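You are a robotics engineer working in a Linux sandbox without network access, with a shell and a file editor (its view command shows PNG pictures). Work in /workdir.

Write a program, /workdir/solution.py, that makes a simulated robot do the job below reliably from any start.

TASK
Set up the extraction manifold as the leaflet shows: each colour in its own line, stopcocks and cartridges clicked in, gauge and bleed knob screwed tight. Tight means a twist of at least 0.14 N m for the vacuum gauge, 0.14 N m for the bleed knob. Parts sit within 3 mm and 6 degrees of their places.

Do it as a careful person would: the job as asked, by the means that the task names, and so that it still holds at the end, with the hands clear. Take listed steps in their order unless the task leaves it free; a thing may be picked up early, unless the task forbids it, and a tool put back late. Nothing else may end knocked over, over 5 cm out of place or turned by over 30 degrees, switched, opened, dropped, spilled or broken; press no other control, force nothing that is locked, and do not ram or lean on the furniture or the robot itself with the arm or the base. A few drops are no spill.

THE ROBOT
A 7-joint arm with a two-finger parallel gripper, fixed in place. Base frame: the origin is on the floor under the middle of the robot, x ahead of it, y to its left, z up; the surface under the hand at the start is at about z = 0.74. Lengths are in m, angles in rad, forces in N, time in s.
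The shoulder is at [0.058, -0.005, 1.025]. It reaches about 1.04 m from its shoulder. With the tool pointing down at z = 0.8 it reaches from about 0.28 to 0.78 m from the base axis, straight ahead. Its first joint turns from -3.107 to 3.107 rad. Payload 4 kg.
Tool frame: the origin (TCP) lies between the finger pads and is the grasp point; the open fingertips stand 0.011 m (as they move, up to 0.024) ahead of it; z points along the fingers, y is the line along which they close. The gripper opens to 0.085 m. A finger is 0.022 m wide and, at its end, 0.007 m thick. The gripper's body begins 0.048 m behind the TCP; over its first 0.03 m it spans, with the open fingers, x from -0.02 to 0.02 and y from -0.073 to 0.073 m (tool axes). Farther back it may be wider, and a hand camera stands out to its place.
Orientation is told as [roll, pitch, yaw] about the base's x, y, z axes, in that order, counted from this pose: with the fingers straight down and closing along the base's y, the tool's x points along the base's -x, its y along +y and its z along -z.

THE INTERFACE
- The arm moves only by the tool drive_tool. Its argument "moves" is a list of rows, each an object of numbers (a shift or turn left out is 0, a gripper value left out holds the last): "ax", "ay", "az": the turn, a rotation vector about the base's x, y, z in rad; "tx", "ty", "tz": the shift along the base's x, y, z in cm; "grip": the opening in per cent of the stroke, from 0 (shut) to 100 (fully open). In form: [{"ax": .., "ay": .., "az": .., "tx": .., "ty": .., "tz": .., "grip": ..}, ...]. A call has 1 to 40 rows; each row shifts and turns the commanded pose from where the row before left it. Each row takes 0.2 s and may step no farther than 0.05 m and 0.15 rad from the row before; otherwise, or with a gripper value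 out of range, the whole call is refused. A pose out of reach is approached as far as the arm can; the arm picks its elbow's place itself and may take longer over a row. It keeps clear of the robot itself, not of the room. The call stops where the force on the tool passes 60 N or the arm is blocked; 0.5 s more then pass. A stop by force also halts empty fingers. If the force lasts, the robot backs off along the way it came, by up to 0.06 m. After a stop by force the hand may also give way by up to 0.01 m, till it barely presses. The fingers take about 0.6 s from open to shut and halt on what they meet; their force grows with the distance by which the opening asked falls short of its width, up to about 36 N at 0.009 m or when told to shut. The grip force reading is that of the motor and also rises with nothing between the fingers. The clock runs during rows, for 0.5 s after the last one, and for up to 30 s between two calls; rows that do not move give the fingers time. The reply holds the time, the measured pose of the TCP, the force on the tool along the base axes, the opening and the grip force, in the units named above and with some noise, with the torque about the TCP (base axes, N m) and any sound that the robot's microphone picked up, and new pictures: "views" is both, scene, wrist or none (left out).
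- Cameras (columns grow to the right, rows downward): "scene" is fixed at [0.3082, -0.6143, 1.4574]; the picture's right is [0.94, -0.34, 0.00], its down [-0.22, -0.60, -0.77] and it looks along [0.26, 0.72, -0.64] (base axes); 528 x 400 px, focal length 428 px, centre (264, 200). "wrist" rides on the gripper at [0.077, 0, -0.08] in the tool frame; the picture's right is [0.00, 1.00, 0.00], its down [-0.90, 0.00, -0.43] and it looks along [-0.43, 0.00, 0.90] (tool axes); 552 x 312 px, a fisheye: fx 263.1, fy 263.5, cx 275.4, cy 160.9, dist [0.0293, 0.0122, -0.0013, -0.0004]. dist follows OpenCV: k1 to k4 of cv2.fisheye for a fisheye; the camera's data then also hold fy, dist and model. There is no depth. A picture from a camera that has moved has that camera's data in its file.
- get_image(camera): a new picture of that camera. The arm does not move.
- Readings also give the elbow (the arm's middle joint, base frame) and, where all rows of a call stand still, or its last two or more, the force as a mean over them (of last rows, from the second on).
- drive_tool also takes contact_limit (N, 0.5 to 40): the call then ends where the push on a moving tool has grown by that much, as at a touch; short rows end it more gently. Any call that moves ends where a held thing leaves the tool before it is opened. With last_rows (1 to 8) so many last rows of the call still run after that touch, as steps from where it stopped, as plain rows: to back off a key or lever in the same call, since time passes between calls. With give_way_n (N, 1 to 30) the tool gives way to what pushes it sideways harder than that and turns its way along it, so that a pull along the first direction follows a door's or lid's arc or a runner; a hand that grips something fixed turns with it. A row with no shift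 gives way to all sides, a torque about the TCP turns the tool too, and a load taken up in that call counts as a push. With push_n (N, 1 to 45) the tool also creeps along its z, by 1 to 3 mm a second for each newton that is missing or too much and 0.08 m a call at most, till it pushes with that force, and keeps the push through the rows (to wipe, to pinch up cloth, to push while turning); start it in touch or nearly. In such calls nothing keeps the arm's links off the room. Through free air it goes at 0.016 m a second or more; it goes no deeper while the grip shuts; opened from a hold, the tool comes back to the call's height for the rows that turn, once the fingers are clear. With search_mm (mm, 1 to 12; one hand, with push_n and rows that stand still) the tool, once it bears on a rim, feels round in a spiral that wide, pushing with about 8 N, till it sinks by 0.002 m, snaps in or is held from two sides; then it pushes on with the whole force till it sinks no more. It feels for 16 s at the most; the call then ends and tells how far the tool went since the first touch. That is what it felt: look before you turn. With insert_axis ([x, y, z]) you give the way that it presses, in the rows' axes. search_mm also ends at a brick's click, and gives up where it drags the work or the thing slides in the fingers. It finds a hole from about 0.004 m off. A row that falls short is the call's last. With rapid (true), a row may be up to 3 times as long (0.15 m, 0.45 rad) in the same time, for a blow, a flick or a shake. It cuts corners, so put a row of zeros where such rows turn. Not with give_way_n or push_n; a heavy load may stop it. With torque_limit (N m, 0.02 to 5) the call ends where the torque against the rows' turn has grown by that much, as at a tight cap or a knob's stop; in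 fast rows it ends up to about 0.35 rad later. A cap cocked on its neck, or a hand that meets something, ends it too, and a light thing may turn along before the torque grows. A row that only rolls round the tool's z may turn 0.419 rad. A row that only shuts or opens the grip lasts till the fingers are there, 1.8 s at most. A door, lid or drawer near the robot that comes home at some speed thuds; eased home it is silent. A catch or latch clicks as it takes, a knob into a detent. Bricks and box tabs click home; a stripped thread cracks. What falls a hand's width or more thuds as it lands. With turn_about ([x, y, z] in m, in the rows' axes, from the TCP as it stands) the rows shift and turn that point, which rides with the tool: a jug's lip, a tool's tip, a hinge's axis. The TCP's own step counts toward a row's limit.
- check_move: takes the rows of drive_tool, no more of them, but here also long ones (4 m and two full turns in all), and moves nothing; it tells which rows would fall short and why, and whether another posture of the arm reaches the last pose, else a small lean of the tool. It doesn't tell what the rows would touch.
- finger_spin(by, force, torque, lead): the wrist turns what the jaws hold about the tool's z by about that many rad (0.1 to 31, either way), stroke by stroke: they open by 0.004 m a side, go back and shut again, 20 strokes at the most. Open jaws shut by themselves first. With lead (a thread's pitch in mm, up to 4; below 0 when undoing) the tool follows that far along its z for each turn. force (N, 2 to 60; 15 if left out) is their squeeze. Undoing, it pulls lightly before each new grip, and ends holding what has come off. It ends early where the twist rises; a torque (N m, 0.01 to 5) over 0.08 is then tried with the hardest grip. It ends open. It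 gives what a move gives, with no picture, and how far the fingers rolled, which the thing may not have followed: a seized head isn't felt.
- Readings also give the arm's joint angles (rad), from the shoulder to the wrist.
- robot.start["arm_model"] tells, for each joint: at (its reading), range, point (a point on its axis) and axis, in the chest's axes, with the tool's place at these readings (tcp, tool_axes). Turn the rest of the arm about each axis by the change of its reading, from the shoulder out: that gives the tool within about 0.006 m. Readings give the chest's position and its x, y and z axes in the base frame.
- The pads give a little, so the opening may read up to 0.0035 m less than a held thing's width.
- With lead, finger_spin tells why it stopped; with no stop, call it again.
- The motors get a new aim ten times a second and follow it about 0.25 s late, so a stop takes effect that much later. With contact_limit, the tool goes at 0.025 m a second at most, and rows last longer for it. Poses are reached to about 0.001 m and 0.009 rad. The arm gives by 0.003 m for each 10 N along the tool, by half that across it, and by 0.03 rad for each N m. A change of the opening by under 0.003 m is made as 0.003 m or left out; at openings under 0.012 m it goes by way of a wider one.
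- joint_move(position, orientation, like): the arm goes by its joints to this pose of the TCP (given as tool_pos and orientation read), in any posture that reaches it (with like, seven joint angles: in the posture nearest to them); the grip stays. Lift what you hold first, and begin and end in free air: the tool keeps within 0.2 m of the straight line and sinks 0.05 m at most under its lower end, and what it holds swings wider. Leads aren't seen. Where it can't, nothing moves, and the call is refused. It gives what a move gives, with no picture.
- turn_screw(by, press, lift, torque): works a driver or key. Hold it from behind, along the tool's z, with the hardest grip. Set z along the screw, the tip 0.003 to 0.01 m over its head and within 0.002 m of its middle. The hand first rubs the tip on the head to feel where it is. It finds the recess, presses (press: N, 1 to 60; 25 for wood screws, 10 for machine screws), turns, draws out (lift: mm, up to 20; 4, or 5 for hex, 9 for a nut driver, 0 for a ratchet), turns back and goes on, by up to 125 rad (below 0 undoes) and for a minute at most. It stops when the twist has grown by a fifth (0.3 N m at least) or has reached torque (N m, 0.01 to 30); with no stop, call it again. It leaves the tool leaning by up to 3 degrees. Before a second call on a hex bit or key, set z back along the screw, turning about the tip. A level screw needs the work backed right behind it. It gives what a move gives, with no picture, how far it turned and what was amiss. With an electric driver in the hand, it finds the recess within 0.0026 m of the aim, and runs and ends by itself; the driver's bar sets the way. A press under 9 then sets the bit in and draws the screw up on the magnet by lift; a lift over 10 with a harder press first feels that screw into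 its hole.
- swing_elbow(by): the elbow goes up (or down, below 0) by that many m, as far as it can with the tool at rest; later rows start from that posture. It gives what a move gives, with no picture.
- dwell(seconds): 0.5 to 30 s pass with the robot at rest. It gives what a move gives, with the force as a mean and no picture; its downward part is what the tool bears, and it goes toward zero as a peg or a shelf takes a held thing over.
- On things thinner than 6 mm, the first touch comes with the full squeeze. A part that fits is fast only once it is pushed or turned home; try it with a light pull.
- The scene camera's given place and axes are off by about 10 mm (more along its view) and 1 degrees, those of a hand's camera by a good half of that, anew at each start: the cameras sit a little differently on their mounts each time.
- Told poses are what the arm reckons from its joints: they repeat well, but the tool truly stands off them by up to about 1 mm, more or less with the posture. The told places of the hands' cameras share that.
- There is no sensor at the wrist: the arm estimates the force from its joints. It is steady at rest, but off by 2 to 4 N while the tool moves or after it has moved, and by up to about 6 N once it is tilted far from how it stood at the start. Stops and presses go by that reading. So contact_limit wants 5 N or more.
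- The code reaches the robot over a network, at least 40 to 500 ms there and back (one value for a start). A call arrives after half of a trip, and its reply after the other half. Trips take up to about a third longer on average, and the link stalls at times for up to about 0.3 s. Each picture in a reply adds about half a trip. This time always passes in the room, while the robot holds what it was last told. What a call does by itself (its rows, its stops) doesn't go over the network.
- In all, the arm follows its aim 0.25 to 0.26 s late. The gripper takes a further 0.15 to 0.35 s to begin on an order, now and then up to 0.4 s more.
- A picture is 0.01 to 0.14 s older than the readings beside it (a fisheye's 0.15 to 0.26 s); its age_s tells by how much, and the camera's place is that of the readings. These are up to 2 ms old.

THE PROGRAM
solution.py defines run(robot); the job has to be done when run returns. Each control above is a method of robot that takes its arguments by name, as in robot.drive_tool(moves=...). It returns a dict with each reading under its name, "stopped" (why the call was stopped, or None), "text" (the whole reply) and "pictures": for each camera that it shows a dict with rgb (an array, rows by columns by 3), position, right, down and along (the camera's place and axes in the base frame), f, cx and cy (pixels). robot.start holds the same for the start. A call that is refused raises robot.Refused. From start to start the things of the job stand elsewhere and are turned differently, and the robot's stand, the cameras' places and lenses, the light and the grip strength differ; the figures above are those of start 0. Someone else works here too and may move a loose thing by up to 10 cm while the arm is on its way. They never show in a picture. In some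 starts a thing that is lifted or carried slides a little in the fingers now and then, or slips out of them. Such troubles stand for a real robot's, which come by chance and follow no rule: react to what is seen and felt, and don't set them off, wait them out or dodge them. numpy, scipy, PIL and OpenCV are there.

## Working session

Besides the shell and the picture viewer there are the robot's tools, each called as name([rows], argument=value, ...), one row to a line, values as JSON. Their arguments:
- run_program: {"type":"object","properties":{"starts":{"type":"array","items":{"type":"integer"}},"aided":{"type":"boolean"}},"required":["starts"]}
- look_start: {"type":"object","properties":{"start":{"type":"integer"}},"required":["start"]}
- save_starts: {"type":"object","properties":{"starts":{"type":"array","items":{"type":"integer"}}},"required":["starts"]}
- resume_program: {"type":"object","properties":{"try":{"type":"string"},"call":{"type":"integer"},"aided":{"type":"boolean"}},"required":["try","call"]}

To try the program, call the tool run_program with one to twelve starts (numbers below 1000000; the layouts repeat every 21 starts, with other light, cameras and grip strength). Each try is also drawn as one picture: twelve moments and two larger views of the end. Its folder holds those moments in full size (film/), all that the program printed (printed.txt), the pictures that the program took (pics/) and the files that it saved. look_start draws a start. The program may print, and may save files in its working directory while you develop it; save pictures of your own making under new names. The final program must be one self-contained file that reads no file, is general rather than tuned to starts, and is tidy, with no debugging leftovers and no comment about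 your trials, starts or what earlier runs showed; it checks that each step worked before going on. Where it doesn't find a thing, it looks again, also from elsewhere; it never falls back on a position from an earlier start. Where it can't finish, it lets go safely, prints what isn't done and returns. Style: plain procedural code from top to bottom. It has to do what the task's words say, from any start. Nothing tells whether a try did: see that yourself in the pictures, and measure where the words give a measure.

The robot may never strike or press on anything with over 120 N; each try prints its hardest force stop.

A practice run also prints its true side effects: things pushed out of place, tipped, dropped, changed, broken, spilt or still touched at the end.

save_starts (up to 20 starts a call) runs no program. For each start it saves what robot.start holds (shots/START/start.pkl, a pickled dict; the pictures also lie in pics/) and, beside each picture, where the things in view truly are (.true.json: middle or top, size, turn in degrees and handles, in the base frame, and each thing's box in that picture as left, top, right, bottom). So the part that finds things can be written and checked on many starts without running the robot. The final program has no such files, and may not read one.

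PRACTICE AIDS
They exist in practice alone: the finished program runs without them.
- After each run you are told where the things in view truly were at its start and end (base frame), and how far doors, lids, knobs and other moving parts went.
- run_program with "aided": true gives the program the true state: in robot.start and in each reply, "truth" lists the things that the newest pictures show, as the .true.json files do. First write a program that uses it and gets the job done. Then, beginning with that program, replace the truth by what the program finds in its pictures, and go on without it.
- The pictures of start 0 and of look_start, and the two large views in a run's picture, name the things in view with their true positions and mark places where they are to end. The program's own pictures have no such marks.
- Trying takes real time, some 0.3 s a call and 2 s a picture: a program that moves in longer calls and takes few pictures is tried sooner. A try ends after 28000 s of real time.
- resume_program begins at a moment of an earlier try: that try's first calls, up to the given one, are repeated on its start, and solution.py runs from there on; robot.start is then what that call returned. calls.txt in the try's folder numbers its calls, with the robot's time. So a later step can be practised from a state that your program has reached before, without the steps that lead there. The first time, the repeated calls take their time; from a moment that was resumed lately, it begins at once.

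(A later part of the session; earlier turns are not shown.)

```bash
cd /workdir && cat src/d_motion.py
```

```text
# ---------------------------------------------------------------- the arm

DOWN = np.diag([-1.0, 1, -1, 1])
SHOULDER = np.array([0.06, 0, 1.0248])
UPPER_ARM, FOREARM, WRIST_TO_TCP = 0.4207, 0.3144, 0.3095
LIMITS = np.array([3.05, 2.2, 3.05, 2.53, 3.05, 2.04, 3.05])

# What the program knows; filled by run().
#   robot, tool, gap, joints    the robot and its last readings
#   mount, gain                 the hand camera's error on its mount, and the gains that undo its colour cast
#   room, end, area, litter     the furniture, the table's left end, its usable part, and spots of other things on it
#   things, on                  each thing's pose by its name, and what it stands in or on
#   fallen, missed              the parts that may rest in any way, and the grips that were tried in vain
#   held, hold, grasped         the part in the hand, and its pose in the tool's frame, now and when it was taken
#   origin, rest                where that part was taken from, and how it is to be put aside
state = {}


def posture(T):
    """Joint angles that put the tool at T with the elbow up, and with the wrist bent down if that suits."""
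    wrist = T[:3, 3] - WRIST_TO_TCP * T[:3, 2] - SHOULDER
    bend = np.arccos(np.clip((wrist @ wrist - UPPER_ARM ** 2 - FOREARM ** 2) / (2 * UPPER_ARM * FOREARM), -1, 1))
    turn = np.arctan2(wrist[1], wrist[0])
    lean = (np.arctan2(np.hypot(*wrist[:2]), wrist[2])
            - np.arctan2(FOREARM * np.sin(bend), UPPER_ARM + FOREARM * np.cos(bend)))
    M = inverse(pose(yaw=turn, pitch=lean + bend)) @ T @ pose(yaw=np.pi)
    twist, nod, roll = -np.arctan2(M[1, 2], M[0, 2]), np.arccos(np.clip(M[2, 2], -1, 1)), -np.arctan2(M[2, 1], -M[2, 0])
    both = (np.array([turn, lean, 0, bend, twist, nod, roll]),
            np.array([turn, lean, 0, bend, wrap(twist + np.pi), -nod, wrap(roll + np.pi)]))
    return max(both, key=lambda joints: min(leeway(joints), 0.15) - 0.01 * (abs(joints[4]) + (joints[5] < 0)))


def leeway(joints):
    """How far the joints are from their limits and the elbow from straight."""
    return min((LIMITS - abs(joints)).min(), joints[3] - 0.2)


def tool_at(joints):
    """The tool's pose at these joint angles."""
    elbow = pose(*SHOULDER, *joints[:2]) @ pose(z=UPPER_ARM, yaw=-joints[2], pitch=joints[3])
    wrist = elbow @ pose(z=FOREARM, yaw=-joints[4], pitch=joints[5])
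    return wrist @ pose(z=WRIST_TO_TCP, yaw=np.pi - joints[6])


def within_reach(T):
    """T, drawn in toward the robot as far as the arm's length and the wrist's bend need."""
    wrist = T[:3, 3] - WRIST_TO_TCP * T[:3, 2] - SHOULDER
    out = np.hypot(*wrist[:2])
    most = min(np.sqrt(max(0.729 ** 2 - wrist[2] ** 2, 0)), out)
    for allowed in most - np.arange(0, 0.2, 0.01):
        drawn = pose(*wrist[:2] * (allowed / out - 1)) @ T
        if abs(posture(drawn)[5]) < LIMITS[5] - 0.04:
            break
    return drawn


def note(reply):
    """Takes over a reply's readings. A part that has slipped out is first sought at the nearer end of its way."""
    tool = pose(*reply["tool_pos"])
    tool[:3, :3] = Rotation.from_euler("xyz", reply["orientation"]).as_matrix()
    state.update(tool=tool @ DOWN, gap=reply["finger_gap"], joints=np.array(reply["joint angles"]))
    name, things = state["held"], state["things"]
    if name and ("left the tool" in (reply["stopped"] or "") or state["gap"] < PARTS[name[0]].width - 0.003):
        things[name] = min(state["origin"], seat_of(name), key=lambda T: apart(T, things[name]))
        state["fallen"].add(name)
        state["missed"].clear()
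        state["held"] = None
        raise Stuck("it slipped out of the fingers")
    if name:
        things[name] = state["tool"] @ state["hold"]
    return reply


def call(control, **arguments):
    return note(getattr(state["robot"], control)(**arguments))


def move(*goals, step=0.04, gap=None, **options):
    """Drives the tool in straight lines through the goals."""
    rows, here = [], state["tool"]
    for goal in goals:
        change = np.r_[goal[:3, 3] - here[:3, 3], unscrew(goal @ inverse(here))[3:]]
        count = int(max(1, np.ceil(np.linalg.norm(change[:3]) / step), np.ceil(np.linalg.norm(change[3:]) / 0.14)))
        change = change * [100, 100, 100, 1, 1, 1] / count
        rows += [dict(zip(("tx", "ty", "tz", "ax", "ay", "az"), change.tolist())) for _ in range(count)]
        here = goal
    if gap is not None:
        rows[0]["grip"] = min(100 * gap / OPEN, 100)
    for first in range(0, len(rows), 40):
        reply = call("drive_tool", moves=rows[first:first + 40], **options)
        if reply["stopped"]:
            break
    return reply


def jaws(gap):
    return call("drive_tool", moves=[{"grip": float(np.clip(100 * gap / OPEN, 0, 100))}])


def photograph():
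    """A picture from the hand camera, with the arm at rest."""
    raw = call("drive_tool", moves=[{}], views="wrist")["pictures"]["wrist"]
    picture = develop(raw, state["tool"], state["gap"], state["gain"])
    if state["gain"] is None:
        state["gain"] = picture["gain"]
    picture["pose"] = picture["told"] @ state["mount"]
    trace_picture(picture)  #DBG
    return picture


# ---------------------------------------------------------------- keeping clear

def called(name):
    return name[0] if len(name) == 1 else f"{name[0]} of the {COLOURS[name[1]]} line"


def others(*names):
    """The shapes of all known things but these, where they are."""
    return [placed(shape_of(*name), T) for name, T in state["things"].items() if name not in names]


def obstacles(*names):
    """One shape of the room and all things but these, without what is only printed on them."""
    shape = joined(others(*names) + [solids(state["room"])])
    return picked(shape, shape[1].min(1) > 0.0003)


@functools.lru_cache(None)
def outside_of(name, spacing=0.012):
    """Points all over a thing, in its own frame, without margins."""
    return np.insert(np.concatenate([surface(*piece[:3], spacing) for piece in zip(*shape_of(*name))]), 3, 0, axis=1)


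def laden_hand():
    """The hand as it is, with what it holds."""
    body = hand(round(state["gap"], 3))
    if state["held"]:
        body = np.r_[body, np.insert(apply(state["hold"], outside_of(state["held"])[:, :3]), 3, 0, axis=1)]
    return body


def clearance(body, T, shape):
    """The least distance between the shape and the body's points, if the body is at T."""
    return (distances(shape, apply(T, body[:, :3])) - body[:, 3]).min()


def ease(T, rise=0.03):
    """How well the arm can work at T and a little above: about 0.5 at best, minus infinity if not at all.

    A wrist that is bent up can only be brought round by a wide swing.
    """
    joints, above = posture(T), posture(raised(T, rise))
    room, bent_up = min(leeway(joints), leeway(above)), min(joints[5], above[5]) < 0
    if room < 0.05 or T[2, 2] > -0.55:
        return -np.inf
    lean, stiff_wrist = np.arccos(min(-T[2, 2], 1)), max(0.3 - abs(joints[5]), 0)
    return 0.5 * min(room / 0.45, 1) - 0.6 * lean - 0.02 * abs(joints[6]) - stiff_wrist - 3.5 * bent_up


def crowding(T, gap, shape, back=UP):
    """How tight it is for the hand to come to T, at last from this direction: 0 to 1, infinity if it would touch."""
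    least = 0.015
    for offset in (0 * back, 0.012 * back, 0.03 * back, 0.06 * back, 0.06 * back + 0.04 * UP):
        least = min(least, clearance(hand(round(gap, 3)), pose(*offset) @ T, shape))
        if least < 0.001:
            return np.inf
    return 1 - np.sqrt(least / 0.015)


def best_of(options, loss):
    """Of the options (merit, item), the one whose merit is highest after its item's loss."""
    best = (-np.inf, None)
    for merit, item in sorted(options, key=lambda option: -option[0]):
        if merit > best[0]:
            best = max(best, (merit - loss(item), item), key=lambda option: option[0])
    return best


def ascent(T, level):
    """Poses from T up to a level, drawing in where the arm can't reach."""
    rise = level - T[2, 3]
    return [within_reach(raised(T, height)) for height in np.linspace(0, rise, int(np.ceil(rise / 0.035)) + 1)[1:]] \
        if rise > 0.002 else []


def cluttered(shape, height):
    """The shape, and whatever thing of this height may have been put on the table unseen."""
    return joined([shape, solids([box(0.2, 1.2, -1, 1, 0.6, TABLE + height, PLAIN)])])


def travel(goal):
    """Takes the hand, with what it holds, up, across and down to the goal."""
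    body, shape, start = laden_hand(), obstacles(state["held"]), state["tool"]
    wanted = min(clearance(body, start, shape), clearance(body, goal, shape), 0.02) - 0.002
    if abs(posture(goal) - posture(start)).max() < 0.35 and abs(posture(goal) - state["joints"]).max() < 0.7 and all(
            clearance(body, start @ screw(share * unscrew(inverse(start) @ goal)), shape) > wanted
            for share in np.linspace(0, 1, 8)):
        return follow([goal])
    routes, avoided = [], cluttered(shape, min(0.03 + apart(start, goal) / 2, 0.1))
    for level in np.arange(min(start[2, 3], goal[2, 3]), 1.2, 0.025):
        up, down = ascent(start, level), ascent(goal, level)
        first, last = ([start] + up)[-1], ([goal] + down)[-1]
        begin = state["joints"] + (posture(first) - posture(start)) * [1, 1, 0, 1, 0, 0, 0]
        begin[5] -= np.cos(begin[4]) * (begin - state["joints"])[[1, 3]].sum()
        error = first[:3, 3] - tool_at(begin)[:3, 3]
        across = [(pose(*(1 - share) * error) @ tool_at(joints), joints)
                  for share, joints in zip(np.linspace(0, 1, 21), np.linspace(begin, posture(last), 21))]
        margin = min([clearance(body, T, avoided) - 0.022 for T, _ in across]
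                     + [clearance(body, T, shape) - min(wanted, 0.002) for T in up + down])
        routes.append((min(margin, 0), -level, up, across, down))
        if margin >= 0:
            break
    _, _, up, across, down = max(routes, key=lambda route: route[:2])
    trace_route(routes)  #DBG
    if up:
        follow(up)
        if abs(state["joints"] - across[0][1]).max() > 0.3:
            trace("   REPLAN", state["joints"], across[0][1])  #DBG
            return travel(goal)
    swing(across)
    if down:
        follow(down[-2::-1] + [goal])


def low_way(goal):
    """Poses straight toward the goal, no higher than they need be, for as long as the arm keeps its posture."""
    body, shape, start = laden_hand(), cluttered(obstacles(state["held"]), 0.07), state["tool"]
    way, before = [start], state["joints"]
    for share, joints in zip(np.linspace(0, 1, 21), np.linspace(before, posture(goal), 21)):
        T = tool_at(joints)
        T[:3, 3] = *start[:2, 3] + share * (goal - start)[:2, 3], way[-1][2, 3]
        while T[2, 3] < 1.15 and clearance(body, T, shape) < 0.022:
            T = raised(T, 0.01)
        steps = ascent(way[-1], T[2, 3]) + [T]
        postures = np.array([before] + [posture(step) for step in steps])
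        if T[2, 3] >= 1.15 or min(map(leeway, postures[1:])) < 0.03 or abs(np.diff(postures, axis=0)).max() > 0.5:
            break
        way, before = way + steps, postures[-1]
    return way[1:]


def carry(goal):
    """Takes the held part to the goal, low for most of the way, so that it can't fall far."""
    way = low_way(goal) if apart(state["tool"], goal) > 0.1 else []
    trace("   LOW", len(way), way[-1][:3, 3] - goal[:3, 3] if way else "")  #DBG
    if way:
        move(*way)
    travel(goal)


def swing(way):
    """Goes by the joints along a way of poses with their joint angles; in halves where that is refused."""
    reply, half = by_joints(*way[-1]), len(way) // 2
    if reply or len(way) == 2:
        return arrived(reply or move(way[-1][0]), way[-1][0])
    swing(way[:half + 1])
    swing(way[half:])


def by_joints(goal, joints):
    """The reply to a move by the joints; None if it is refused."""
    orientation = Rotation.from_matrix((goal @ DOWN)[:3, :3]).as_euler("xyz")
    try:
        return call("joint_move", position=goal[:3, 3].tolist(), orientation=orientation.tolist(), like=joints.tolist())
    except state["robot"].Refused:
        trace("   REFUSED", state["tool"][:3, 3], state["joints"], goal[:3, 3], joints, repr(str(sys.exc_info()[1])[:400]))  #DBG
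        return None


def follow(path):
    """Drives along a free path. Where the arm falls short, it tries short steps, and then its joints."""
    goal, reply = path[-1], move(*path)
    if apart(state["tool"], goal) > 0.01 and not reply["stopped"]:
        trace("   SHORT1", state["tool"][:3, 3] * 100, goal[:3, 3] * 100, goal[:3, 2], state["joints"], posture(goal), repr(reply["text"][250:400]))  #DBG
        reply = move(goal, step=0.01)
    if apart(state["tool"], goal) > 0.01 and not reply["stopped"]:
        trace("   SHORT2", state["tool"][:3, 3] * 100, state["joints"], repr(reply["text"][250:400]))  #DBG
        reply = by_joints(goal, posture(goal)) or reply
    arrived(reply, goal)


def arrived(reply, goal, within=0.01):
    if apart(state["tool"], goal) > within:
        trace("   SHORT", state["tool"][:3, 3] * 100, goal[:3, 3] * 100, goal[:3, 2], state["joints"], posture(goal), repr(reply["text"][250:400]))  #DBG
        raise Stuck(f"the arm stopped short ({reply['stopped'] or 'out of reach'})")


def view_pose(point, distance, yaw, lean):
    """The tool's pose from which the camera looks at the point."""
    return pose(*point, yaw, lean) @ DOWN @ pose(*-(CAMERA + distance * SIGHT))


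def overhead(x, y):
    """A picture straight down from high over the table."""
    travel(within_reach(view_pose((x, y, TABLE), 0.4, np.pi, 0.447)))
    return photograph()


def look_at(point, distance, yaw=np.pi, lean=0.0):
    """A picture of the point from about that distance and lean, the yaw counted from the point's bearing."""
    body, shape, options = laden_hand(), obstacles(state["held"]), []
    for more, turn, tip in itertools.product((0, 0.03, 0.07, 0.12), (0, -0.3, 0.3, -0.8, 0.8), (0, 0.3, 0.6)):
        T = within_reach(view_pose(point, distance + more, np.arctan2(point[1], point[0]) + yaw + turn, lean + tip))
        off = np.linalg.norm(np.cross(point - apply(T, CAMERA), T[:3, :3] @ SIGHT))
        folded = max(posture(T)[3] - 2.25, 0)
        options.append((min(ease(T, 0), -1) - 10 * (more + off) - abs(turn) - tip - 5 * folded, T))
    _, T = best_of(options, lambda T: 0 if clearance(body, T, shape) > 0.025 else np.inf)
    if T is None:
        return overhead(*point[:2])
    travel(T)
    return photograph()
```

```bash
cd /workdir && sed -n 1,340p src/f_job.py
```

```text
# ---------------------------------------------------------------- taking hold

TURNS = np.arange(24) * np.pi / 12
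FLATS = (np.arange(8) + 0.5) * np.pi / 4    # of a stopcock's hub
BODY, HANDLE = [0, 1, 2], [3, 4]            # a stopcock's pieces

# The tool's pose, the width between the pads, whether the part can be set upright from this grip,
# how much worse it is than the best one, and the direction from which the hand comes to it.
Grip = collections.namedtuple("Grip", "tool width final drawback back", defaults=[UP])


def tilt_of(T):
    return np.arccos(np.clip(T[2, 2], -1, 1))


def to_be_righted(kind, T):
    """Whether a part has to be turned toward upright on the table before it can be set in."""
    return kind in ("tube", *STUDS) or not lies(T)


def grips(kind, T):
    """The ways to hold a part that is at T, the best first. From the final ones it can be set upright."""
    part, floor = PARTS[kind], floor_under(kind, T)

    def skimming(level, width, turn, lean, final, drawback):
        """The pads' lowest corners lie under this level of the part and clear its floor."""
        x, y, z = apply(T, [0, 0, level])
        corner = pose(x, y, max(z - 0.011, floor + 0.0012), heading_of(T) + turn, lean)
        return Grip(corner @ DOWN @ pose(np.copysign(0.011, lean), 0, -fingertip(width)), width, final, drawback)

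    def pinches(turns, offsets, drawback):
        """On as much of the part as lies between the pads; the worse if it is askew or widest at their edges."""
        *place, height = middle_of(kind, T)
        for lean, turn, share in itertools.product((0, 0.25, -0.25, 0.5, -0.5, 0.785, -0.785), turns, offsets):
            lift = 0.011 * np.sin(lean)
            tips = (pose(*place, max(height - 0.011, floor + 0.0012) + abs(lift), heading_of(T) + turn)
                    @ pose(share * (0.007 + 0.15 * HEIGHT[kind] * np.cos(turn) ** 2) - lift, pitch=lean) @ DOWN)
            x, y, z = apply(inverse(tips) @ T, outside_of((kind, 0), 0.003)[:, :3]).T
            between, inner = (y[np.minimum(0.011 - abs(x), -z) > inset] for inset in (-0.001, 0.003))
            if len(inner):
                width = np.ptp(between)
                unsteady = 150 * (width - np.ptp(inner)) + 2.5 * np.sin(2 * turn) ** 4 * lies(T) + 0.2 * abs(share)
                tool = tips @ pose(0, between.min() + width / 2, -fingertip(width))
                yield Grip(tool, width, False, drawback + unsteady, -tool[:3, 2])

    hub = 0.0335 if kind == "stopcock" else max(part.level + 0.003, 0.0195)
    if stands(T):
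        for lean, yaw in itertools.product((0, 0.15, 0.3, 0.45, 0.6, 0.785), TURNS):
            tips = pose(*apply(T, [0, 0, part.level + 0.009 * lean * (kind == "lid")]), yaw, lean) @ DOWN
            yield Grip(tips @ pose(z=-fingertip(part.width)), part.width, True, 0)
    elif not lies(T):
        yield from (skimming(hub, 0.026 if kind == "stopcock" else part.width, turn, 0.96, True, 0) for turn in TURNS)
        yield from pinches(TURNS[::2], [0], 1.5)
    elif kind in STUDS:
        yield skimming(hub, part.width, 0, min(max(tilt_of(T) / 2, tilt_of(T) - 0.6), 0.96), True, 0)
        yield from pinches((0, np.pi), (0, 0.5, -0.5), 1.5)
    else:
        yield skimming(hub, part.width, 0, 0.785, True, 0)
        yield skimming(hub - 0.0024, part.width, 0, 0.96, True, 0.1)
        yield skimming(hub + 0.014, part.width, 0, 0, False, 0)
        yield skimming(hub - 0.008, part.width, np.pi, 0, False, 0)
        yield from pinches((0, np.pi) if kind in ROWS else TURNS, (0, 0.5, -0.5, 1, -1), 0.5)


def seat_of(name):
    """Where a part comes to rest in its place, before it is pushed or screwed home."""
    part = PARTS[name[0]]
    x, y = STUDS.get(name[0], (LINES[name[1]] if len(name) > 1 else 0, 0))
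    return state["things"][part.host,] @ pose(x, y, part.height)


def placing(name, hold):
    """The merit and the tool's pose of the best way to set a part in from this hold."""
    part, shape = PARTS[name[0]], obstacles(name)
    if name[0] in STUDS and hold[2, 2] > -0.998:
        return -np.inf, None
    goals = [seat_of(name) @ pose(yaw=turn) @ inverse(hold) for turn in (TURNS if name[0] in HEIGHT else [0])]
    return best_of([(ease(T, part.depth + 0.03), T) for T in goals], lambda T: crowding(T, part.width + 0.01, shape))


def tightness(way, shape):
    """How much a grip suffers from what stands around; steeply so in the last millimetres."""
    tight = crowding(way.tool, way.width + 0.011, shape, way.back)
    return tight + 8 * max(tight - 0.55, 0)


def choose_grip(name):
    """The best grip, its number and whether the part has to be put aside after it; None if there is no room."""
    T, shape, onward = state["things"][name], obstacles(name), {}

    def loss(option):
        way, number, aside = option
        tight, hold = tightness(way, shape), inverse(way.tool) @ T
        if aside or tight == np.inf:
            return tight
        key = round(hold[0, 2], 1) if name[0] in HEIGHT else number
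        if key not in onward:
            onward[key] = placing(name, hold)[0]
        return tight + 0.5 - onward[key]

    options = []
    for number, way in enumerate(grips(name[0], T)):
        merit = ease(way.tool, 0.06) - way.drawback - 2 * state["missed"][name, number]
        detour = 2 if way.final and not stands(T) and to_be_righted(name[0], T) else 3
        options += [(merit - detour, (way, number, True))] + [(merit, (way, number, False))] * way.final
    return best_of(options, loss)[1]


def way_out():
    """The nearest pose of the tool, level with the present one, from which the held part can go straight up."""
    body, shape, start = laden_hand(), obstacles(state["held"]), state["tool"]
    least = min(clearance(body, raised(start, 0.005), shape) - 0.002, 0.003)
    for distance, turn in itertools.product(np.arange(0, 0.11, 0.02), TURNS[::2]):
        across = [pose(d * np.cos(turn), d * np.sin(turn)) @ start for d in np.linspace(0, distance, 5)]
        path = [raised(T, 0.005) for T in across] + [raised(across[-1], up) for up in np.arange(0.015, 0.1, 0.01)]
        if ease(across[-1]) > -np.inf and all(clearance(body, T, shape) > least for T in path):
            return across[-1]
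    return start


def take(name):
    """Picks a part up. Gives whether it has to be put aside and taken again."""
    kind, things = name[0], state["things"]
    if kind in STUDS and name in state["on"]:
        raise Stuck("it is caught on its thread")
    for attempt in range(4):
        locate(name)
        planned, choice = things[name], choose_grip(name)
        if choice is None:
            raise Stuck("there is no room to take hold of it")
        way, number, aside = choice
        trace("grip", name, (number, aside))  #DBG
        jaws(max(way.width + 0.011, 0.045))
        travel(pose(*0.06 * way.back) @ way.tool)
        met = recheck(name, photograph(), middle_of(kind, planned))
        if share_of(met) > 0.2 - 0.04 * attempt and apart(planned, things[name]) < 0.005:
            break
    else:
        raise Stuck("it looks different from each side")
    way = way._replace(tool=pose(*middle_of(kind, things[name]) - middle_of(kind, planned)) @ way.tool)
    state["missed"][name, number] += 1
    move(pose(*0.04 * way.back) @ way.tool, gap=way.width + 0.011)
    move(pose(*0.025 * way.back) @ way.tool)
    arrived(move(way.tool, step=0.005, contact_limit=8), way.tool, 0.003)
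    jaws(way.width - 0.005 if kind == "cup" or aside else 0)
    if PARTS[kind].width < state["gap"] < way.width - 0.004:
        jaws(PARTS[kind].width - 0.005)
    trace_grasp(name, way)  #DBG
    if not PARTS[kind].width - 0.003 < state["gap"] < way.width + 0.003:
        state["fallen"].add(name)
        raise Stuck("the fingers missed it")
    if aside:
        state["missed"].clear()
    state["fallen"].discard(name)
    hold = inverse(state["tool"]) @ things[name]
    if way.final:
        hold = screw([0, 0, 0, *np.cross(hold[:3, 2], hold[:3, 2] * [1, 0, 1])]) @ hold
        hold[1, 3] = 0
    state["on"].pop(name, None)
    state.update(held=name, hold=hold, grasped=hold)
    free = way_out()
    righting = min(tilt_of(things[name]), np.pi / 2) if way.final and to_be_righted(kind, things[name]) else 0
    state.update(origin=free @ hold, rest=free @ pose(pitch=-righting) @ hold)
    if apart(free, state["tool"]) > 0.01:
        trace("   WAY OUT", free[:3, 3] - state["tool"][:3, 3])  #DBG
        move(raised(state["tool"], 0.005), raised(free, 0.005), step=0.005, contact_limit=8)
    move(*ascent(state["tool"], state["tool"][2, 3] + 0.05), step=0.02)
    return aside


def let_go():
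    """Opens the fingers and draws them up."""
    state["held"] = None
    jaws(state["gap"] + 0.01)
    move(*ascent(state["tool"], state["tool"][2, 3] + 0.04), step=0.02)


def put_down(T):
    """Lowers the held part till it rests, about at T, and lets go."""
    goal = T @ inverse(state["hold"])
    carry(raised(goal, 0.05))
    move(raised(goal, -0.001), step=0.005, contact_limit=6)
    let_go()


def unload():
    """Frees the hand after a mishap: a part that isn't in its seat goes back where it was taken from."""
    try:
        if state["held"] and state["held"] not in state["on"]:
            put_down(state["origin"])
    except Stuck as trouble:
        print(f"While putting a part back: {trouble}.")
    let_go()


def from_chamber(T):
    return distances(placed(shape_of("chamber"), state["things"]["chamber",]), T[None, :3, 3], 0.2)[0]


def spare_place(name, kept_free):
    """A place on the table for the held part, clear of the shapes to be kept free, where it is easy to take again."""
    shape, body, back = joined([obstacles(name)] + kept_free), outside_of(name), inverse(state["hold"])
    rest, lowest = state["rest"], apply(state["rest"], body[:, :3])[:, 2].min()
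    rest = inverse(pose(*middle_of(name[0], rest)[:2], lowest - TABLE, heading_of(rest))) @ rest
    standing, options = picked(shape, shape[0][:, 2, 3] > TABLE), []
    for x, y in itertools.product(*(np.arange(a + 0.04, b - 0.04, 0.03) for a, b in state["area"].T)):
        tidy = (abs(state["litter"] - (x, y)).max(1) > 0.025 + HEIGHT.get(name[0], 0) / 2).all()
        for turn in TURNS[::2] if tidy and 0.35 < np.hypot(x, y) < 0.75 else ():
            T = pose(x, y, 0, np.arctan2(y, x) + turn) @ rest
            to_edge = (apply(T, body[:, :3])[:, :2] - state["area"][0]).min() + 0.02
            room = min(clearance(body[::3], T, standing), to_edge)
            if room > 0.015:
                onward = 0 if stands(T) else max(ease(next(grips(name[0], T)).tool, 0.06), -3)
                merit = ease(T @ back) + onward + 30 * room + 3 * min(from_chamber(T), 0.12)
                options.append((merit - apart(T, state["origin"]), T))
    _, T = best_of(options, lambda T: crowding(T @ back, state["gap"] + 0.01, shape)
                   + (0 if stands(T) else crowding(next(grips(name[0], T)).tool, 0.045, shape)))
    if T is None:
        raise Stuck("there is no room to put it aside")
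    return T


def put_aside(name, kept_free):
    take(name)
    put_down(spare_place(name, kept_free))


def movable_parts():
    """The parts that stand in nothing and that there is room to take."""
    return [name for name in state["things"] if name[0] in PARTS and name not in state["on"] and choose_grip(name)]


def nearest(names, points):
    """Of these things, the one that is nearest to the points, and its distance."""
    return min(((name, distances(placed(shape_of(*name), state["things"][name]), points, 0.2).min()) for name in names),
               key=lambda entry: entry[1], default=(None, np.inf))


def make_room(name):
    """Puts aside the nearest loose part that hems a part in."""
    point = middle_of(name[0], state["things"][name])
    other, distance = nearest(movable_parts(), point[None])
    if distance < 0.1:
        trace("make room", other)  #DBG
        put_aside(other, [solids([cylinder(0.1, TABLE, TABLE + 0.1, PLAIN, *point[:2])])])


# ---------------------------------------------------------------- setting in

def regard_hold(picture):
    """Corrects how the held part sits in the fingers, in which it may have slid or tipped. Gives whether it shows.

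    One picture hardly tells its distance, so it is taken to have moved sideways only where it is seen
    from above and that fits much better.
    """
    name, tool = state["held"], state["tool"]
    frame, grasped = pose(*apply(tool, [0, 0, 0.015]), yaw_of(tool)), tool @ state["grasped"]

    def best_fit(asides, spreads):
        found = []
        for aside, drop in itertools.product(asides, (0, 0.006, -0.006, 0.012)):
            start = frame @ pose(aside, 0, -drop) @ inverse(frame) @ grasped
            T, met = fit(shape_of(*name), start, [picture], spreads, frame, others(name))
            found.append((share_of(met) - 10 * abs(drop), T))
        return max(found, key=lambda entry: entry[0])

    slender = name[0] in HEIGHT and name[0] != "stopcock"
    tip, spin = 0.003 if slender and stands(state["origin"]) else 0.03, 0 if slender else 0.15
    spreads = (0.0001, 0, 0.003, 0, 0, 0) if name[0] in STUDS else (0.0003, 0.0006, 0.003, tip, tip, spin)
    share, T = best_fit([0], spreads)
    freer, slid = best_fit((0, 0.006, -0.006, 0.011, -0.011), (0.003, 0.0006, 0.003, tip, 0.05, spin))
    moved = abs((inverse(frame) @ slid @ inverse(grasped) @ frame)[0, 3])
    sideways = tool[2, 2] < -0.85 and moved > 0.004 and freer > max(share + 0.12, 0.4)
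    if sideways:
        trace("   SIDEWAYS", share, freer)  #DBG
        share, T, state["grasped"] = freer, slid, inverse(tool) @ slid
    trace_fit("hold", name, T, share, [picture], grasped)  #DBG
    if share > SEEN:
        state["things"][name], state["hold"] = T, inverse(tool) @ T
    if sideways and name[0] in STUDS or share <= SEEN and name[0] not in HEIGHT:
        raise Stuck("it has shifted in the fingers")
    return share > SEEN


def lined_up(name):
    """The tool's pose that brings the held part to its seat; a round part keeps its turn."""
    seat = seat_of(name)
    if name[0] in HEIGHT:
        seat = seat @ pose(yaw=yaw_of(inverse(seat) @ state["things"][name]))
    return seat @ inverse(state["hold"])


def hover(name):
    """Brings the held part over its seat. Gives whether the thing that takes it seems to be there."""
    _, goal = placing(name, state["hold"])
    if goal is None:
        raise Stuck("there is no room to set it in")
    carry(raised(goal, PARTS[name[0]].depth + 0.03))
    picture = photograph()
    met = recheck((PARTS[name[0]].host,), picture, seat_of(name)[:3, 3])
    regard_hold(picture)
    return len(met) <= 50 or share_of(met) > SEEN


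def set_in(name):
    """Lowers the held part into its seat, looking at both on the way.

    Where it meets the rim, it is tried a little nearer or farther, which the pictures tell least well.
    """
    part = PARTS[name[0]]
    if not hover(name):
        locate((part.host,))
        hover(name)
    nudges = [(along, 0) for along in (0, 1, -1, 2, -2, 3, -3)]
    nudges += itertools.product((0.5, -0.5, 1.5, -1.5), (0.8, -0.8))
    for along, across in nudges:
        move(raised(lined_up(name), part.depth + 0.01), step=0.01)
        picture = photograph()
        recheck((part.host,), picture, seat_of(name)[:3, 3])
        regard_hold(picture)
        goal = pose(*apply(pose(yaw=yaw_of(state["tool"])), [0.0013 * along, 0.0013 * across, 0])) @ lined_up(name)
        move(raised(goal, part.depth + 0.005), step=0.003)
        if part.depth > 0.02:
            move(raised(goal, 0.008), step=0.005, contact_limit=6)
        reply = move(raised(goal, -0.009), step=0.002, contact_limit=6)
        left = state["tool"][2, 3] - goal[2, 3]
        trace_seat(name, left, reply)  #DBG
        allowed = max(part.depth / 2, 0.003) + 0.005 * (name[0] in STUDS)
        if reply["stopped"] and (click_cartridge(name) if name[0] == "cartridge" else left < allowed):
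            state["on"][name] = (part.host,)
            return
        move(raised(goal, part.depth + 0.02), step=0.01)
    raise Stuck("it doesn't go in")


def clicks():
    """Pushes the held part down firmly. Gives whether it clicked."""
    reply = move(raised(state["tool"], -0.03), step=0.0015, contact_limit=31)
```

```bash
cd /workdir && sed -n 340,680p src/f_job.py
```

```text
    reply = move(raised(state["tool"], -0.03), step=0.0015, contact_limit=31)
    trace_reply("push", reply)  #DBG
    return "snap" in reply["text"]


def click_cartridge(name):
    """Pushes the held cartridge home. Gives whether it is in, rather than on the stopcock's rim.

    If it goes in but slides in the fingers before it clicks, the shut fingers press on its top.
    """
    seat = seat_of(name)
    if not clicks():
        seen = regard_hold(photograph())
        if not seen or apart(state["things"][name], seat) > 0.004 or tilt_of(state["things"][name]) > 0.07:
            return False
        state["on"][name] = ("lid",)
        let_go()
        jaws(0)
        top = pose(*apply(seat, [0, 0, HEIGHT["cartridge"] + 0.014]) - state["tool"][:3, 3]) @ state["tool"]
        move(top @ pose(z=-fingertip(0)))
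        pressed = clicks()
        let_go()
        if not (pressed or sits(name)):
            state["fallen"].add(name)
            raise Stuck("it doesn't click in")
    state["held"], state["things"][name] = None, seat
    return True


def handle_contrast(picture, name, turns):
    """For each turn of a stopcock in its port: how much its lever's place stands out from what lies behind."""
    shape, home, eye = shape_of(*name), seat_of(name), picture["pose"][:3, 3]
    error = as_shown(("lid",), picture, home[:3, 3])[0] @ inverse(state["things"]["lid",])
    point, ticks = middle_of("stopcock", error @ home), np.arange(-0.021, 0.021, 0.00035)
    grid = point + np.stack(np.meshgrid(ticks, ticks), -1) @ np.linalg.svd([point - eye])[2][1:]
    layers, pixels, grid = picture["layers"], project(picture, grid).astype(np.float32), grid.reshape(-1, 3)
    ink = cv2.remap(3 * layers[TINTED] - layers[DARK], pixels, None, cv2.INTER_LINEAR).ravel()
    scene = placed(joined([placed(picked(shape, BODY), home)] + others(name)), error)
    behind, depth = cast(in_front(scene, eye, grid), eye, grid)
    for piece in np.unique(behind):
        ink[behind == piece] -= np.median(ink[behind == piece]) + 0.2
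    sights = (cast(placed(picked(shape, HANDLE), error @ home @ pose(yaw=turn)), eye, grid) for turn in turns)
    return np.array([ink[(piece == 1) & (reach < depth)].sum() for piece, reach in sights])


def handle_turn(name):
    """How far the handle of a stopcock in its port is turned from the front.

    It shows best from behind it on either side, against the white lid; so the looks are repeated
    if it is found far from where it was expected.
    """
    things, point = state["things"], middle_of("stopcock", seat_of(name))
    for _ in range(3):
        expected = yaw_of(things[name])
        behind = expected - np.pi / 2 - np.arctan2(point[1], point[0])
        pictures, turn = [look_at(point, 0.15, behind + side, -0.1) for side in (1.1, -1.1)], 0
        recheck(("lid",), pictures[1], point)
        for turns in (np.arange(-np.pi, np.pi, 0.1), np.arange(-0.15, 0.151, 0.015)):
            turn += turns[sum(handle_contrast(picture, name, turn + turns) for picture in pictures).argmax()]
        things[name] = seat_of(name) @ pose(yaw=turn)
        trace_fit("handle", name, things[name], 1, pictures, seat_of(name))  #DBG
        if abs(wrap(yaw_of(things[name]) - expected)) < 0.35:
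            break
    return wrap(turn)


def click_stopcock(name):
    """Turns a stopcock that stands loose in its port till its handle faces the front, and clicks it in.

    It is held by two of its hub's eight flats, as it would roll in any other grip.
    """
    part, shape = PARTS["stopcock"], obstacles(name)

    def above(yaw):
        return seat_of(name) @ pose(z=part.level, yaw=yaw) @ DOWN @ pose(z=-fingertip(part.width))

    def sweep(yaw):
        return posture(above(yaw))[6] - posture(above(yaw + turn))[6]

    for attempt in range(6):
        turn = handle_turn(name)
        _, flat = best_of([(ease(above(yaw)) + ease(above(yaw + turn)) - 0.2 * abs(sweep(yaw)), yaw) for yaw in FLATS],
                          lambda yaw: crowding(above(yaw + turn), part.width + 0.011, shape))
        if flat is None:
            raise Stuck("there is no room to turn it")
        jaws(part.width + 0.011)
        travel(raised(above(flat + turn), 0.025))
        arrived(move(above(flat + turn), step=0.005, contact_limit=8), above(flat + turn), 0.003)
        jaws(0)
        state.update(held=name, hold=inverse(state["tool"]) @ state["things"][name])
        move(*[above(flat + turn + share * sweep(flat)) for share in (0.25, 0.5, 0.75) if abs(turn) > 0.5], above(flat))
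        if abs(turn) < 0.06 + 0.02 * attempt and clicks():
            state["held"], state["things"][name] = None, raised(seat_of(name), -0.001)
            return
        let_go()
    raise Stuck("it doesn't click in")


def screw_tight(name):
    """Screws the held part down till the twist is well over what is asked. Takes it off again if that fails."""
    state["held"], rolled, thread = None, 0, (PARTS[name[0]].height - 0.0805) / 0.00125 * 2 * np.pi
    while rolled < 2 * thread:
        reply = call("finger_spin", by=12, force=20, torque=0.2, lead=1.25)
        trace_reply("spin", reply)  #DBG
        rolled += max(abs(reply["fingers rolled"]), 1)
        if "rose to the torque" in (reply["stopped"] or ""):
            if rolled > 0.6 * thread:
                state["things"][name] = raised(seat_of(name), 0.0805 - PARTS[name[0]].height)
                return
            break
    for _ in range(4):
        call("finger_spin", by=-15, force=20, lead=-1.25)
        trace_reply("undo", DBG["reply"])  #DBG
        if state["gap"] < PARTS[name[0]].width + 0.003:
            state["held"] = name
            state["on"].pop(name)
            put_down(state["origin"])
            break
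    raise Stuck("its thread doesn't take")


def sits(name):
    """Whether a look shows a loose part in its place. What it shows is kept."""
    point = middle_of(name[0], seat_of(name))
    for yaw in (np.pi, 2.0, -2.0):
        picture = look_at(point, 0.17 if name[0] in HEIGHT else 0.23, yaw, 0.1)
        recheck((PARTS[name[0]].host,), picture, point)
        home = seat_of(name)
        spreads = (0.001, 0.001, 0.001, 0.003, 0.003, 0.02)
        T, met = fit(shape_of(*name), home, [picture], spreads, pose(*point), others(name))
        trace_fit("sits", name, T, share_of(met), [picture], home)  #DBG
        if share_of(met) > SEEN and apart(T, home) < 0.003:
            state["things"][name] = raised(T, home[2, 3] - T[2, 3])
            return True
    return False


def install(name):
    """Brings a part to its place and makes it fast; starts over where that goes wrong.

    A click or the twist tells that a part is fast. The others get a look.
    """
    kind, reason = name[0], "there is no hold from which to set it in"
    for attempt in range(9):
        try:
            if attempt and choose_grip(name) is None:
                make_room(name)
            if kind not in HEIGHT:
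                locate((PARTS[kind].host,))
            if take(name):
                put_down(spare_place(name, []))
                continue
            set_in(name)
            if kind == "stopcock":
                let_go()
                click_stopcock(name)
            if kind in STUDS:
                screw_tight(name)
            let_go()
            if kind in ("stopcock", "cartridge", *STUDS) or sits(name):
                return
            state["fallen"].add(name)
            raise Stuck("it doesn't sit in its place")
        except Stuck as trouble:
            reason = trouble
            trace("TROUBLE", name, trouble)  #DBG
            unload()
            if isinstance(trouble, Lost) and name not in state["on"]:
                break
            if kind not in STUDS:
                state["on"].pop(name, None)
    raise Stuck(f"{called(name)}: {reason}")


# ---------------------------------------------------------------- bringing the chamber within reach

def beyond_reach(T):
    """How far the studs or ports of a chamber at T lie beyond where the hand works upright."""
    studs, ports = (np.hypot(*apply(T, points).T[:2]).max() for points in
                    ([(x, y, 0) for x, y in STUDS.values()], [(x, 0, 0) for x in LINES]))
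    return max(studs - 0.745, ports - 0.72)


def workable(T, ignored, margin):
    """Whether a chamber at T, once built up, would leave the hand room at its studs and at the parts near it."""
    name, things = ("chamber",), state["things"]
    shape = grown(obstacles(name, *ignored), margin)
    if any(crowding(T @ pose(x, y, 0.115, yaw) @ DOWN, 0.06, shape) > 0.3
           for x, y in STUDS.values() for yaw in TURNS[::3]):
        return False

    def trouble(part, shape):
        ways = [(-way.drawback, way) for way in grips(part[0], things[part]) if ease(way.tool, 0.06) > -np.inf]
        return -best_of(ways, lambda way: max(tightness(way, shape) - 0.5, 0))[0]

    for part in [part for part in STEPS if part not in ignored]:
        top = {"stopcock": 0.16, "cartridge": 0.22, "cup": 0.255}.get(part[0], 0.12)
        added = [box(-.112, .112, -.048, .048, .101, .12, PLAIN), box(-.087, .087, -.015, .015, .11, top, PLAIN),
                 box(.14, .18, -.05, .052, .08, .11, PLAIN)]
        built = placed(joined([shape_of(*name), solids(added)]), T)
        if distances(built, things[part][None, :3, 3], 0.13)[0] < 0.12:
            shape = obstacles(name, part, *STEPS[:STEPS.index(part)], *ignored)
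            if not margin: trace("   trouble", part, trouble(part, joined([shape, grown(built, margin)])), trouble(part, shape))  #DBG
            if trouble(part, joined([shape, grown(built, margin)])) > max(trouble(part, shape) + 0.4, 0.9):
                return False
    return True


def footprint():
    """Points just over the table under all of the chamber, in its frame."""
    return outside_of(("chamber",))[::3] * [1, 1, 0, 0] + [0, 0, 0.01, 0]


def slide_path(ignored):
    """The shortest way over the table to a place where the chamber is easy to work on; None if there is none."""
    name = ("chamber",)
    start, shape, body, foot = state["things"][name], obstacles(name, *ignored), outside_of(name)[::3], footprint()
    standing = picked(shape, shape[0][:, 2, 3] > TABLE)
    least = min(clearance(body, start, standing) - 0.002, 0.008)

    def place(cell):
        return pose(0.02 * cell[0], 0.02 * cell[1]) @ start @ pose(yaw=0.12 * cell[2])

    queue, seen = [(0, [(0, 0, 0)])], set()
    while queue:
        cost, cells = heapq.heappop(queue)
        if cells[-1] in seen or max(map(abs, cells[-1])) > 14:
            continue
        seen.add(cells[-1])
        T = place(cells[-1])
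        room = clearance(body, T, standing) if beyond_reach(T) < beyond_reach(start) + 0.03 else -1
        if room < least:
            continue
        if beyond_reach(T) < -0.015 and clearance(foot, T, standing) > 0.015 and workable(T, ignored, 0.006):
            return [place(cell) for cell in cells]
        for step in itertools.product((-1, 0, 1), repeat=3):
            cell = tuple(a + b for a, b in zip(cells[-1], step))
            if cell not in seen:
                heapq.heappush(queue, (cost + np.linalg.norm(step) * (1 + 0.02 / max(room, 0.004)), cells + [cell]))
    return None


def make_way(path):
    """Puts aside the loose part that is most in the chamber's way."""
    swept = np.concatenate([apply(T, footprint()[:, :3]) for T in path[1:] or path])
    name, _ = nearest(movable_parts(), swept)
    trace("make way", name, len(path), path[-1][:2, 3], yaw_of(path[-1]))  #DBG
    put_aside(name, [placed(solids([box(-0.125, 0.19, -0.065, 0.08, 0, 0.11, PLAIN)]), T) for T in path])


def wall_grip(path):
    """The hold on one of the chamber's long walls that can follow the path farthest, and that much of the path."""
    shape, options = obstacles(("chamber",)), []
    for x, side, yaw, lean in itertools.product((0.02, -0.02, -0.05), (-1, 1), (0, np.pi), (0, 0.2, 0.4)):
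        hold = pose(x, side * 0.0405, 0.082, yaw, lean) @ DOWN @ pose(z=-fingertip(0.008))
        way = list(itertools.takewhile(
            lambda T: ease(T @ hold, 0.05) > -np.inf and crowding(T @ hold, 0.028, shape) < 1, path))
        if len(way) > 1:
            options.append((len(way) / 3 + min(ease(T @ hold, 0.05) for T in way) + 5 * x, hold, way))
    if not options:
        raise Stuck("there is no room to take hold of it")
    return max(options, key=lambda option: option[0])[1:]


def slide(hold, path):
    """Slides the empty chamber along the path, with the hand bearing some of its weight."""
    name = ("chamber",)
    trace("slide", len(path), path[0][:2, 3], yaw_of(path[0]), path[-1][:2, 3], yaw_of(path[-1]), hold[:3, 3])  #DBG
    jaws(0.028)
    travel(raised(path[0] @ hold, 0.045))
    if share_of(recheck(name, photograph(), path[0][:3, 3])) < 0.2:
        raise Stuck("it isn't where it was")
    arrived(move(path[0] @ hold, step=0.005, contact_limit=8), path[0] @ hold, 0.003)
    jaws(0)
    if 0.005 < state["gap"] < 0.012:
        move(*[raised(T @ hold, 0.005) for T in path], path[-1] @ hold, step=0.005, contact_limit=25)
        trace_reply("slid", DBG["reply"])  #DBG
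        moved = state["tool"] @ inverse(hold)
        state["things"][name] = pose(*moved[:2, 3], TABLE, yaw_of(moved))
    let_go()


def bring_chamber():
    """Slides the chamber to a better place if it stands too far out or shuts a part in.

    Parts near it that need a second hold are put aside now, while it can still make way for them.
    """
    name, things, reason = ("chamber",), state["things"], "it doesn't come within reach"
    for _ in range(12):
        try:
            locate(name)
            if beyond_reach(things[name]) < 0 and workable(things[name], [], 0):
                near = [part for part in movable_parts() if from_chamber(things[part]) < 0.1]
                awkward = [part for part in near if choose_grip(part)[2]]
                if not awkward:
                    return
                trace("make room early", awkward)  #DBG
                put_aside(awkward[0], [])
                continue
            path = slide_path([])
            if path is not None:
                slide(*wall_grip(path))
                continue
            path = slide_path(movable_parts())
            if path is None:
                break
            make_way(path)
        except Stuck as trouble:
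            reason = trouble
            trace("TROUBLE", name, trouble)  #DBG
            unload()
    if beyond_reach(things[name]) > 0.03:
        raise Stuck(f"chamber: {reason}")


# ---------------------------------------------------------------- the job

def run(robot):
    state.update(robot=robot, things={}, on={}, fallen=set(), missed=collections.Counter(), held=None,
                 mount=np.eye(4), gain=None, room=[box(0.2, 1.2, -1, 1, 0.6, TABLE - 0.008, PLAIN)])
    note(robot.start)
    steps = list(STEPS)
    try:
        survey()
        trace_step([("chamber",)])  #DBG
        bring_chamber()
        while steps:
            trace_step(steps)  #DBG
            install(steps[0])
            steps.pop(0)
        steps = [("cup", line) for line in range(4) if not sits(("cup", line))]
        while steps:
            state["on"].pop(steps[0])
            install(steps[0])
            steps.pop(0)
        print("The manifold is set up.")
    except (Stuck, robot.Refused) as trouble:
        print(f"Stopped at: {trouble}. Not done: {', '.join(map(called, steps))}.")
        unload()
    move(*ascent(state["tool"], max(state["tool"][2, 3] + 0.03, 1.15)))
```

```bash
cd /workdir && python3 lg.py 065_start3036 90 150 | cut -c1-220 | head -60; echo; sed -n 100,116p runs/065_start3036/calls.txt | cut -c1-260
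```

```text
93 confirm #40 chamber 0.61 d -0.1,0.4,0.0 r 0.0,0.0,0.0 T:0.8,1.1,0.0 -0.2deg
93 confirm #41 chamber 0.70 d 0.1,-0.2,0.0 r 0.0,0.0,-0.0 T:0.8,0.9,0.0 -0.2deg
93 trouble ('tube', 0) 0 0
93 trouble ('tube', 2) 0 0
93 trouble ('gauge',) 0 0
93 trouble ('stopcock', 3) 0.778 0
93 trouble ('cartridge', 0) 0 0
93 trouble ('cartridge', 1) 0 0
93 make room early [('stopcock', 3)]
100 confirm #42 stopcock3 0.79 d 0.4,-0.0,-0.1 r 4.5,-0.0,-1.2 T:none
100 confirm #43 stopcock3 0.86 d -0.1,-0.1,-0.1 r 0.7,-0.2,0.1 T:none
100 grip ('stopcock', 3) (9, True)
105 recheck #44 stopcock3 0.70 d -0.4,0.2,-0.4 r -0.0,-0.0,0.0 T:none
109 STOP stopped in row 1: the held thing left the tool; the commanded pose is now the measured one [-0.5, 1.6, 0.7]
109 grasp stopcock3 gap 0.0209 force 0.100 off [-0.33  0.15 -0.22]
110 LOW 23 [0.   0.   0.05]
120 confirm #45 chamber 0.69 d 0.0,0.1,0.0 r 0.0,0.0,0.1 T:0.9,1.0,0.0 -0.1deg
120 confirm #46 chamber 0.73 d -0.2,-0.3,0.0 r 0.0,0.0,0.0 T:0.7,0.7,0.0 -0.1deg
120 trouble ('tube', 0) 0 0
120 trouble ('tube', 2) 0 0
120 trouble ('gauge',) 0 0
120 trouble ('cartridge', 0) 0 0
120 trouble ('cartridge', 1) 0 0
120 STEP carrier
124 confirm #47 chamber 0.63 d -0.2,0.3,0.0 r 0.0,0.0,0.0 T:0.5,1.0,0.0 -0.1deg
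124 confirm #48 chamber 0.73 d 0.2,-0.2,0.0 r 0.0,0.0,-0.1 T:0.6,0.8,0.0 -0.1deg
128 confirm #49 carrier 0.82 d -0.2,-0.3,0.0 r 0.0,0.0,-0.1 T:-0.0,0.7,0.0 0.2deg
128 confirm #50 carrier 0.80 d -0.1,0.4,0.0 r 0.0,0.0,0.1 T:-0.1,1.1,0.0 0.4deg
128 grip ('carrier',) (6, False)
131 recheck #51 carrier 0.86 d 0.2,0.1,-0.7 r 0.0,0.0,0.0 T:0.1,1.2,-0.7 0.4deg
135 grasp carrier gap 0.0180 force 32.900 off [ 0.05 -0.3   0.3 ]
136 STOP stopped in row 4: the held thing left the tool; the commanded pose is now the measured one [-0.6, 0.7, 0.7]
136 TROUBLE ('carrier',) it slipped out of the fingers
142 confirm #52 chamber 0.67 d 0.2,0.1,0.0 r 0.0,0.0,0.0 T:0.8,0.9,0.0 -0.1deg
142 confirm #53 chamber 0.73 d -0.1,-0.5,0.0 r 0.0,0.0,-0.0 T:0.8,0.4,0.0 -0.1deg
146 confirm #54 carrier 0.83 d -0.1,-6.4,0.0 r -0.0,0.0,1.6 T:-0.7,-0.2,0.0 -0.1deg
146 confirm #55 carrier 0.86 d 0.0,0.4,0.0 r 0.0,-0.0,0.2 T:-0.7,0.2,0.0 0.2deg
146 grip ('carrier',) (7, False)
149 recheck #56 carrier 0.84 d 0.1,0.2,-0.3 r 0.0,0.0,-0.0 T:-0.6,0.4,-0.3 0.1deg

100 368.6 s drive_tool
101 372.1 s drive_tool
102 373.3 s drive_tool
103 387.6 s joint_move
104 388.8 s drive_tool
105 389.7 s drive_tool
106 391.4 s drive_tool
107 392.3 s drive_tool
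108 394.0 s drive_tool
109 396.2 s drive_tool
110 397.7 s drive_tool
111 405.1 s drive_tool
112 406.3 s drive_tool
113 409.8 s drive_tool
114 410.7 s drive_tool
115 412.3 s drive_tool
116 413.7 s drive_tool
```

```bash
cd /workdir && python3 lg.py 065_start3035 60 120 | cut -c1-220 | head -60; echo; sed -n 76,86p runs/065_start3035/calls.txt | cut -c1-260
```

```text
62 confirm #35 chamber 0.70 d -0.1,-0.5,0.0 r 0.0,0.0,0.1 T:1.3,0.4,0.0 0.2deg
62 confirm #36 chamber 0.76 d 0.1,0.1,0.0 r 0.0,0.0,-0.1 T:1.3,0.5,0.0 0.1deg
62 trouble ('tube', 2) 0 0
62 trouble ('stopcock', 0) 1.130 0
62 make way ('stopcock', 0) 1 [0.58 0.11] -1.570
67 REPLAN [ 0.78  0.43  0.04  2.15  1.08  0.79 -2.31] [ 0.84  0.44  0.12  2.15  1.4   0.68 -2.77]
71 confirm #37 stopcock0 0.68 d 0.3,-0.4,0.1 r 23.8,5.5,0.6 T:1.0,0.5,1.1 0.3deg tilt90
71 confirm #38 stopcock0 0.79 d -0.2,-0.2,-0.2 r -0.0,-0.5,-0.4 T:0.9,0.2,1.1 -0.1deg tilt90
71 grip ('stopcock', 0) (361, True)
76 recheck #39 stopcock0 0.65 d -0.4,-0.1,-0.4 r 0.0,0.0,0.0 T:0.5,0.1,0.7 -0.1deg tilt90
81 STOP stopped in row 1: the held thing left the tool; the commanded pose is now the measured one [-2.4, 0.3, 3.0]
81 grasp stopcock0 gap 0.0140 force 20.000 off [-0.97  0.38  2.78]
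82 LOW 24 [0.   0.   0.08]
92 confirm #40 chamber 0.70 d 0.4,0.1,0.0 r 0.0,0.0,0.1 T:1.8,0.6,0.0 0.2deg
92 confirm #41 chamber 0.78 d -0.2,-0.3,0.0 r 0.0,0.0,-0.1 T:1.5,0.3,0.0 0.1deg
92 trouble ('tube', 2) 0 0
92 trouble ('stopcock', 1) inf 0
92 slide 2 [0.58 0.11] -1.569 [0.56 0.11] -1.689 [ 0.02 -0.04  0.11]
97 recheck #42 chamber 0.73 d -0.6,-0.3,-0.3 r 0.0,0.0,-0.1 T:0.9,0.0,-0.3 0.0deg
100 slid [0.5199, 0.0943, 0.8467] [3.5, -2.0, 1.0] 0.008
107 confirm #43 chamber 0.77 d -0.8,0.3,0.0 r 0.0,0.0,0.4 T:0.9,-0.4,0.0 -0.2deg
107 confirm #44 chamber 0.79 d 0.3,-0.1,0.0 r 0.0,0.0,-0.1 T:1.2,-0.6,0.0 -0.3deg
107 trouble ('tube', 2) 0 0
107 trouble ('bleed knob',) 0 0
107 trouble ('stopcock', 1) 0.500 0
107 trouble ('stopcock', 3) 0.815 0.815
107 trouble ('cartridge', 0) 0 0
107 trouble ('cartridge', 1) 0 0
107 trouble ('cup', 0) 0 0
107 trouble ('cup', 2) 0 0
107 make room early [('stopcock', 1)]
114 confirm #45 stopcock1 0.68 d -0.6,-0.5,-0.0 r -1.8,3.6,-1.3 T:-0.1,0.4,-0.2 -0.4deg tilt90
114 confirm #46 stopcock1 0.73 d 0.2,-0.1,-0.0 r -0.4,0.9,0.3 T:0.1,0.3,-0.2 -0.2deg tilt90
114 grip ('stopcock', 1) (155, True)
117 recheck #47 stopcock1 0.72 d 0.0,-0.2,-0.1 r -0.0,0.0,-0.0 T:0.1,0.1,-0.3 -0.2deg tilt90

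76 295.0 s drive_tool
77 296.4 s drive_tool
78 297.3 s drive_tool
79 299.1 s drive_tool
80 300.1 s drive_tool
81 301.2 s drive_tool
82 302.6 s drive_tool
83 309.4 s drive_tool
84 310.4 s drive_tool
85 313.6 s drive_tool
86 314.9 s drive_tool
```

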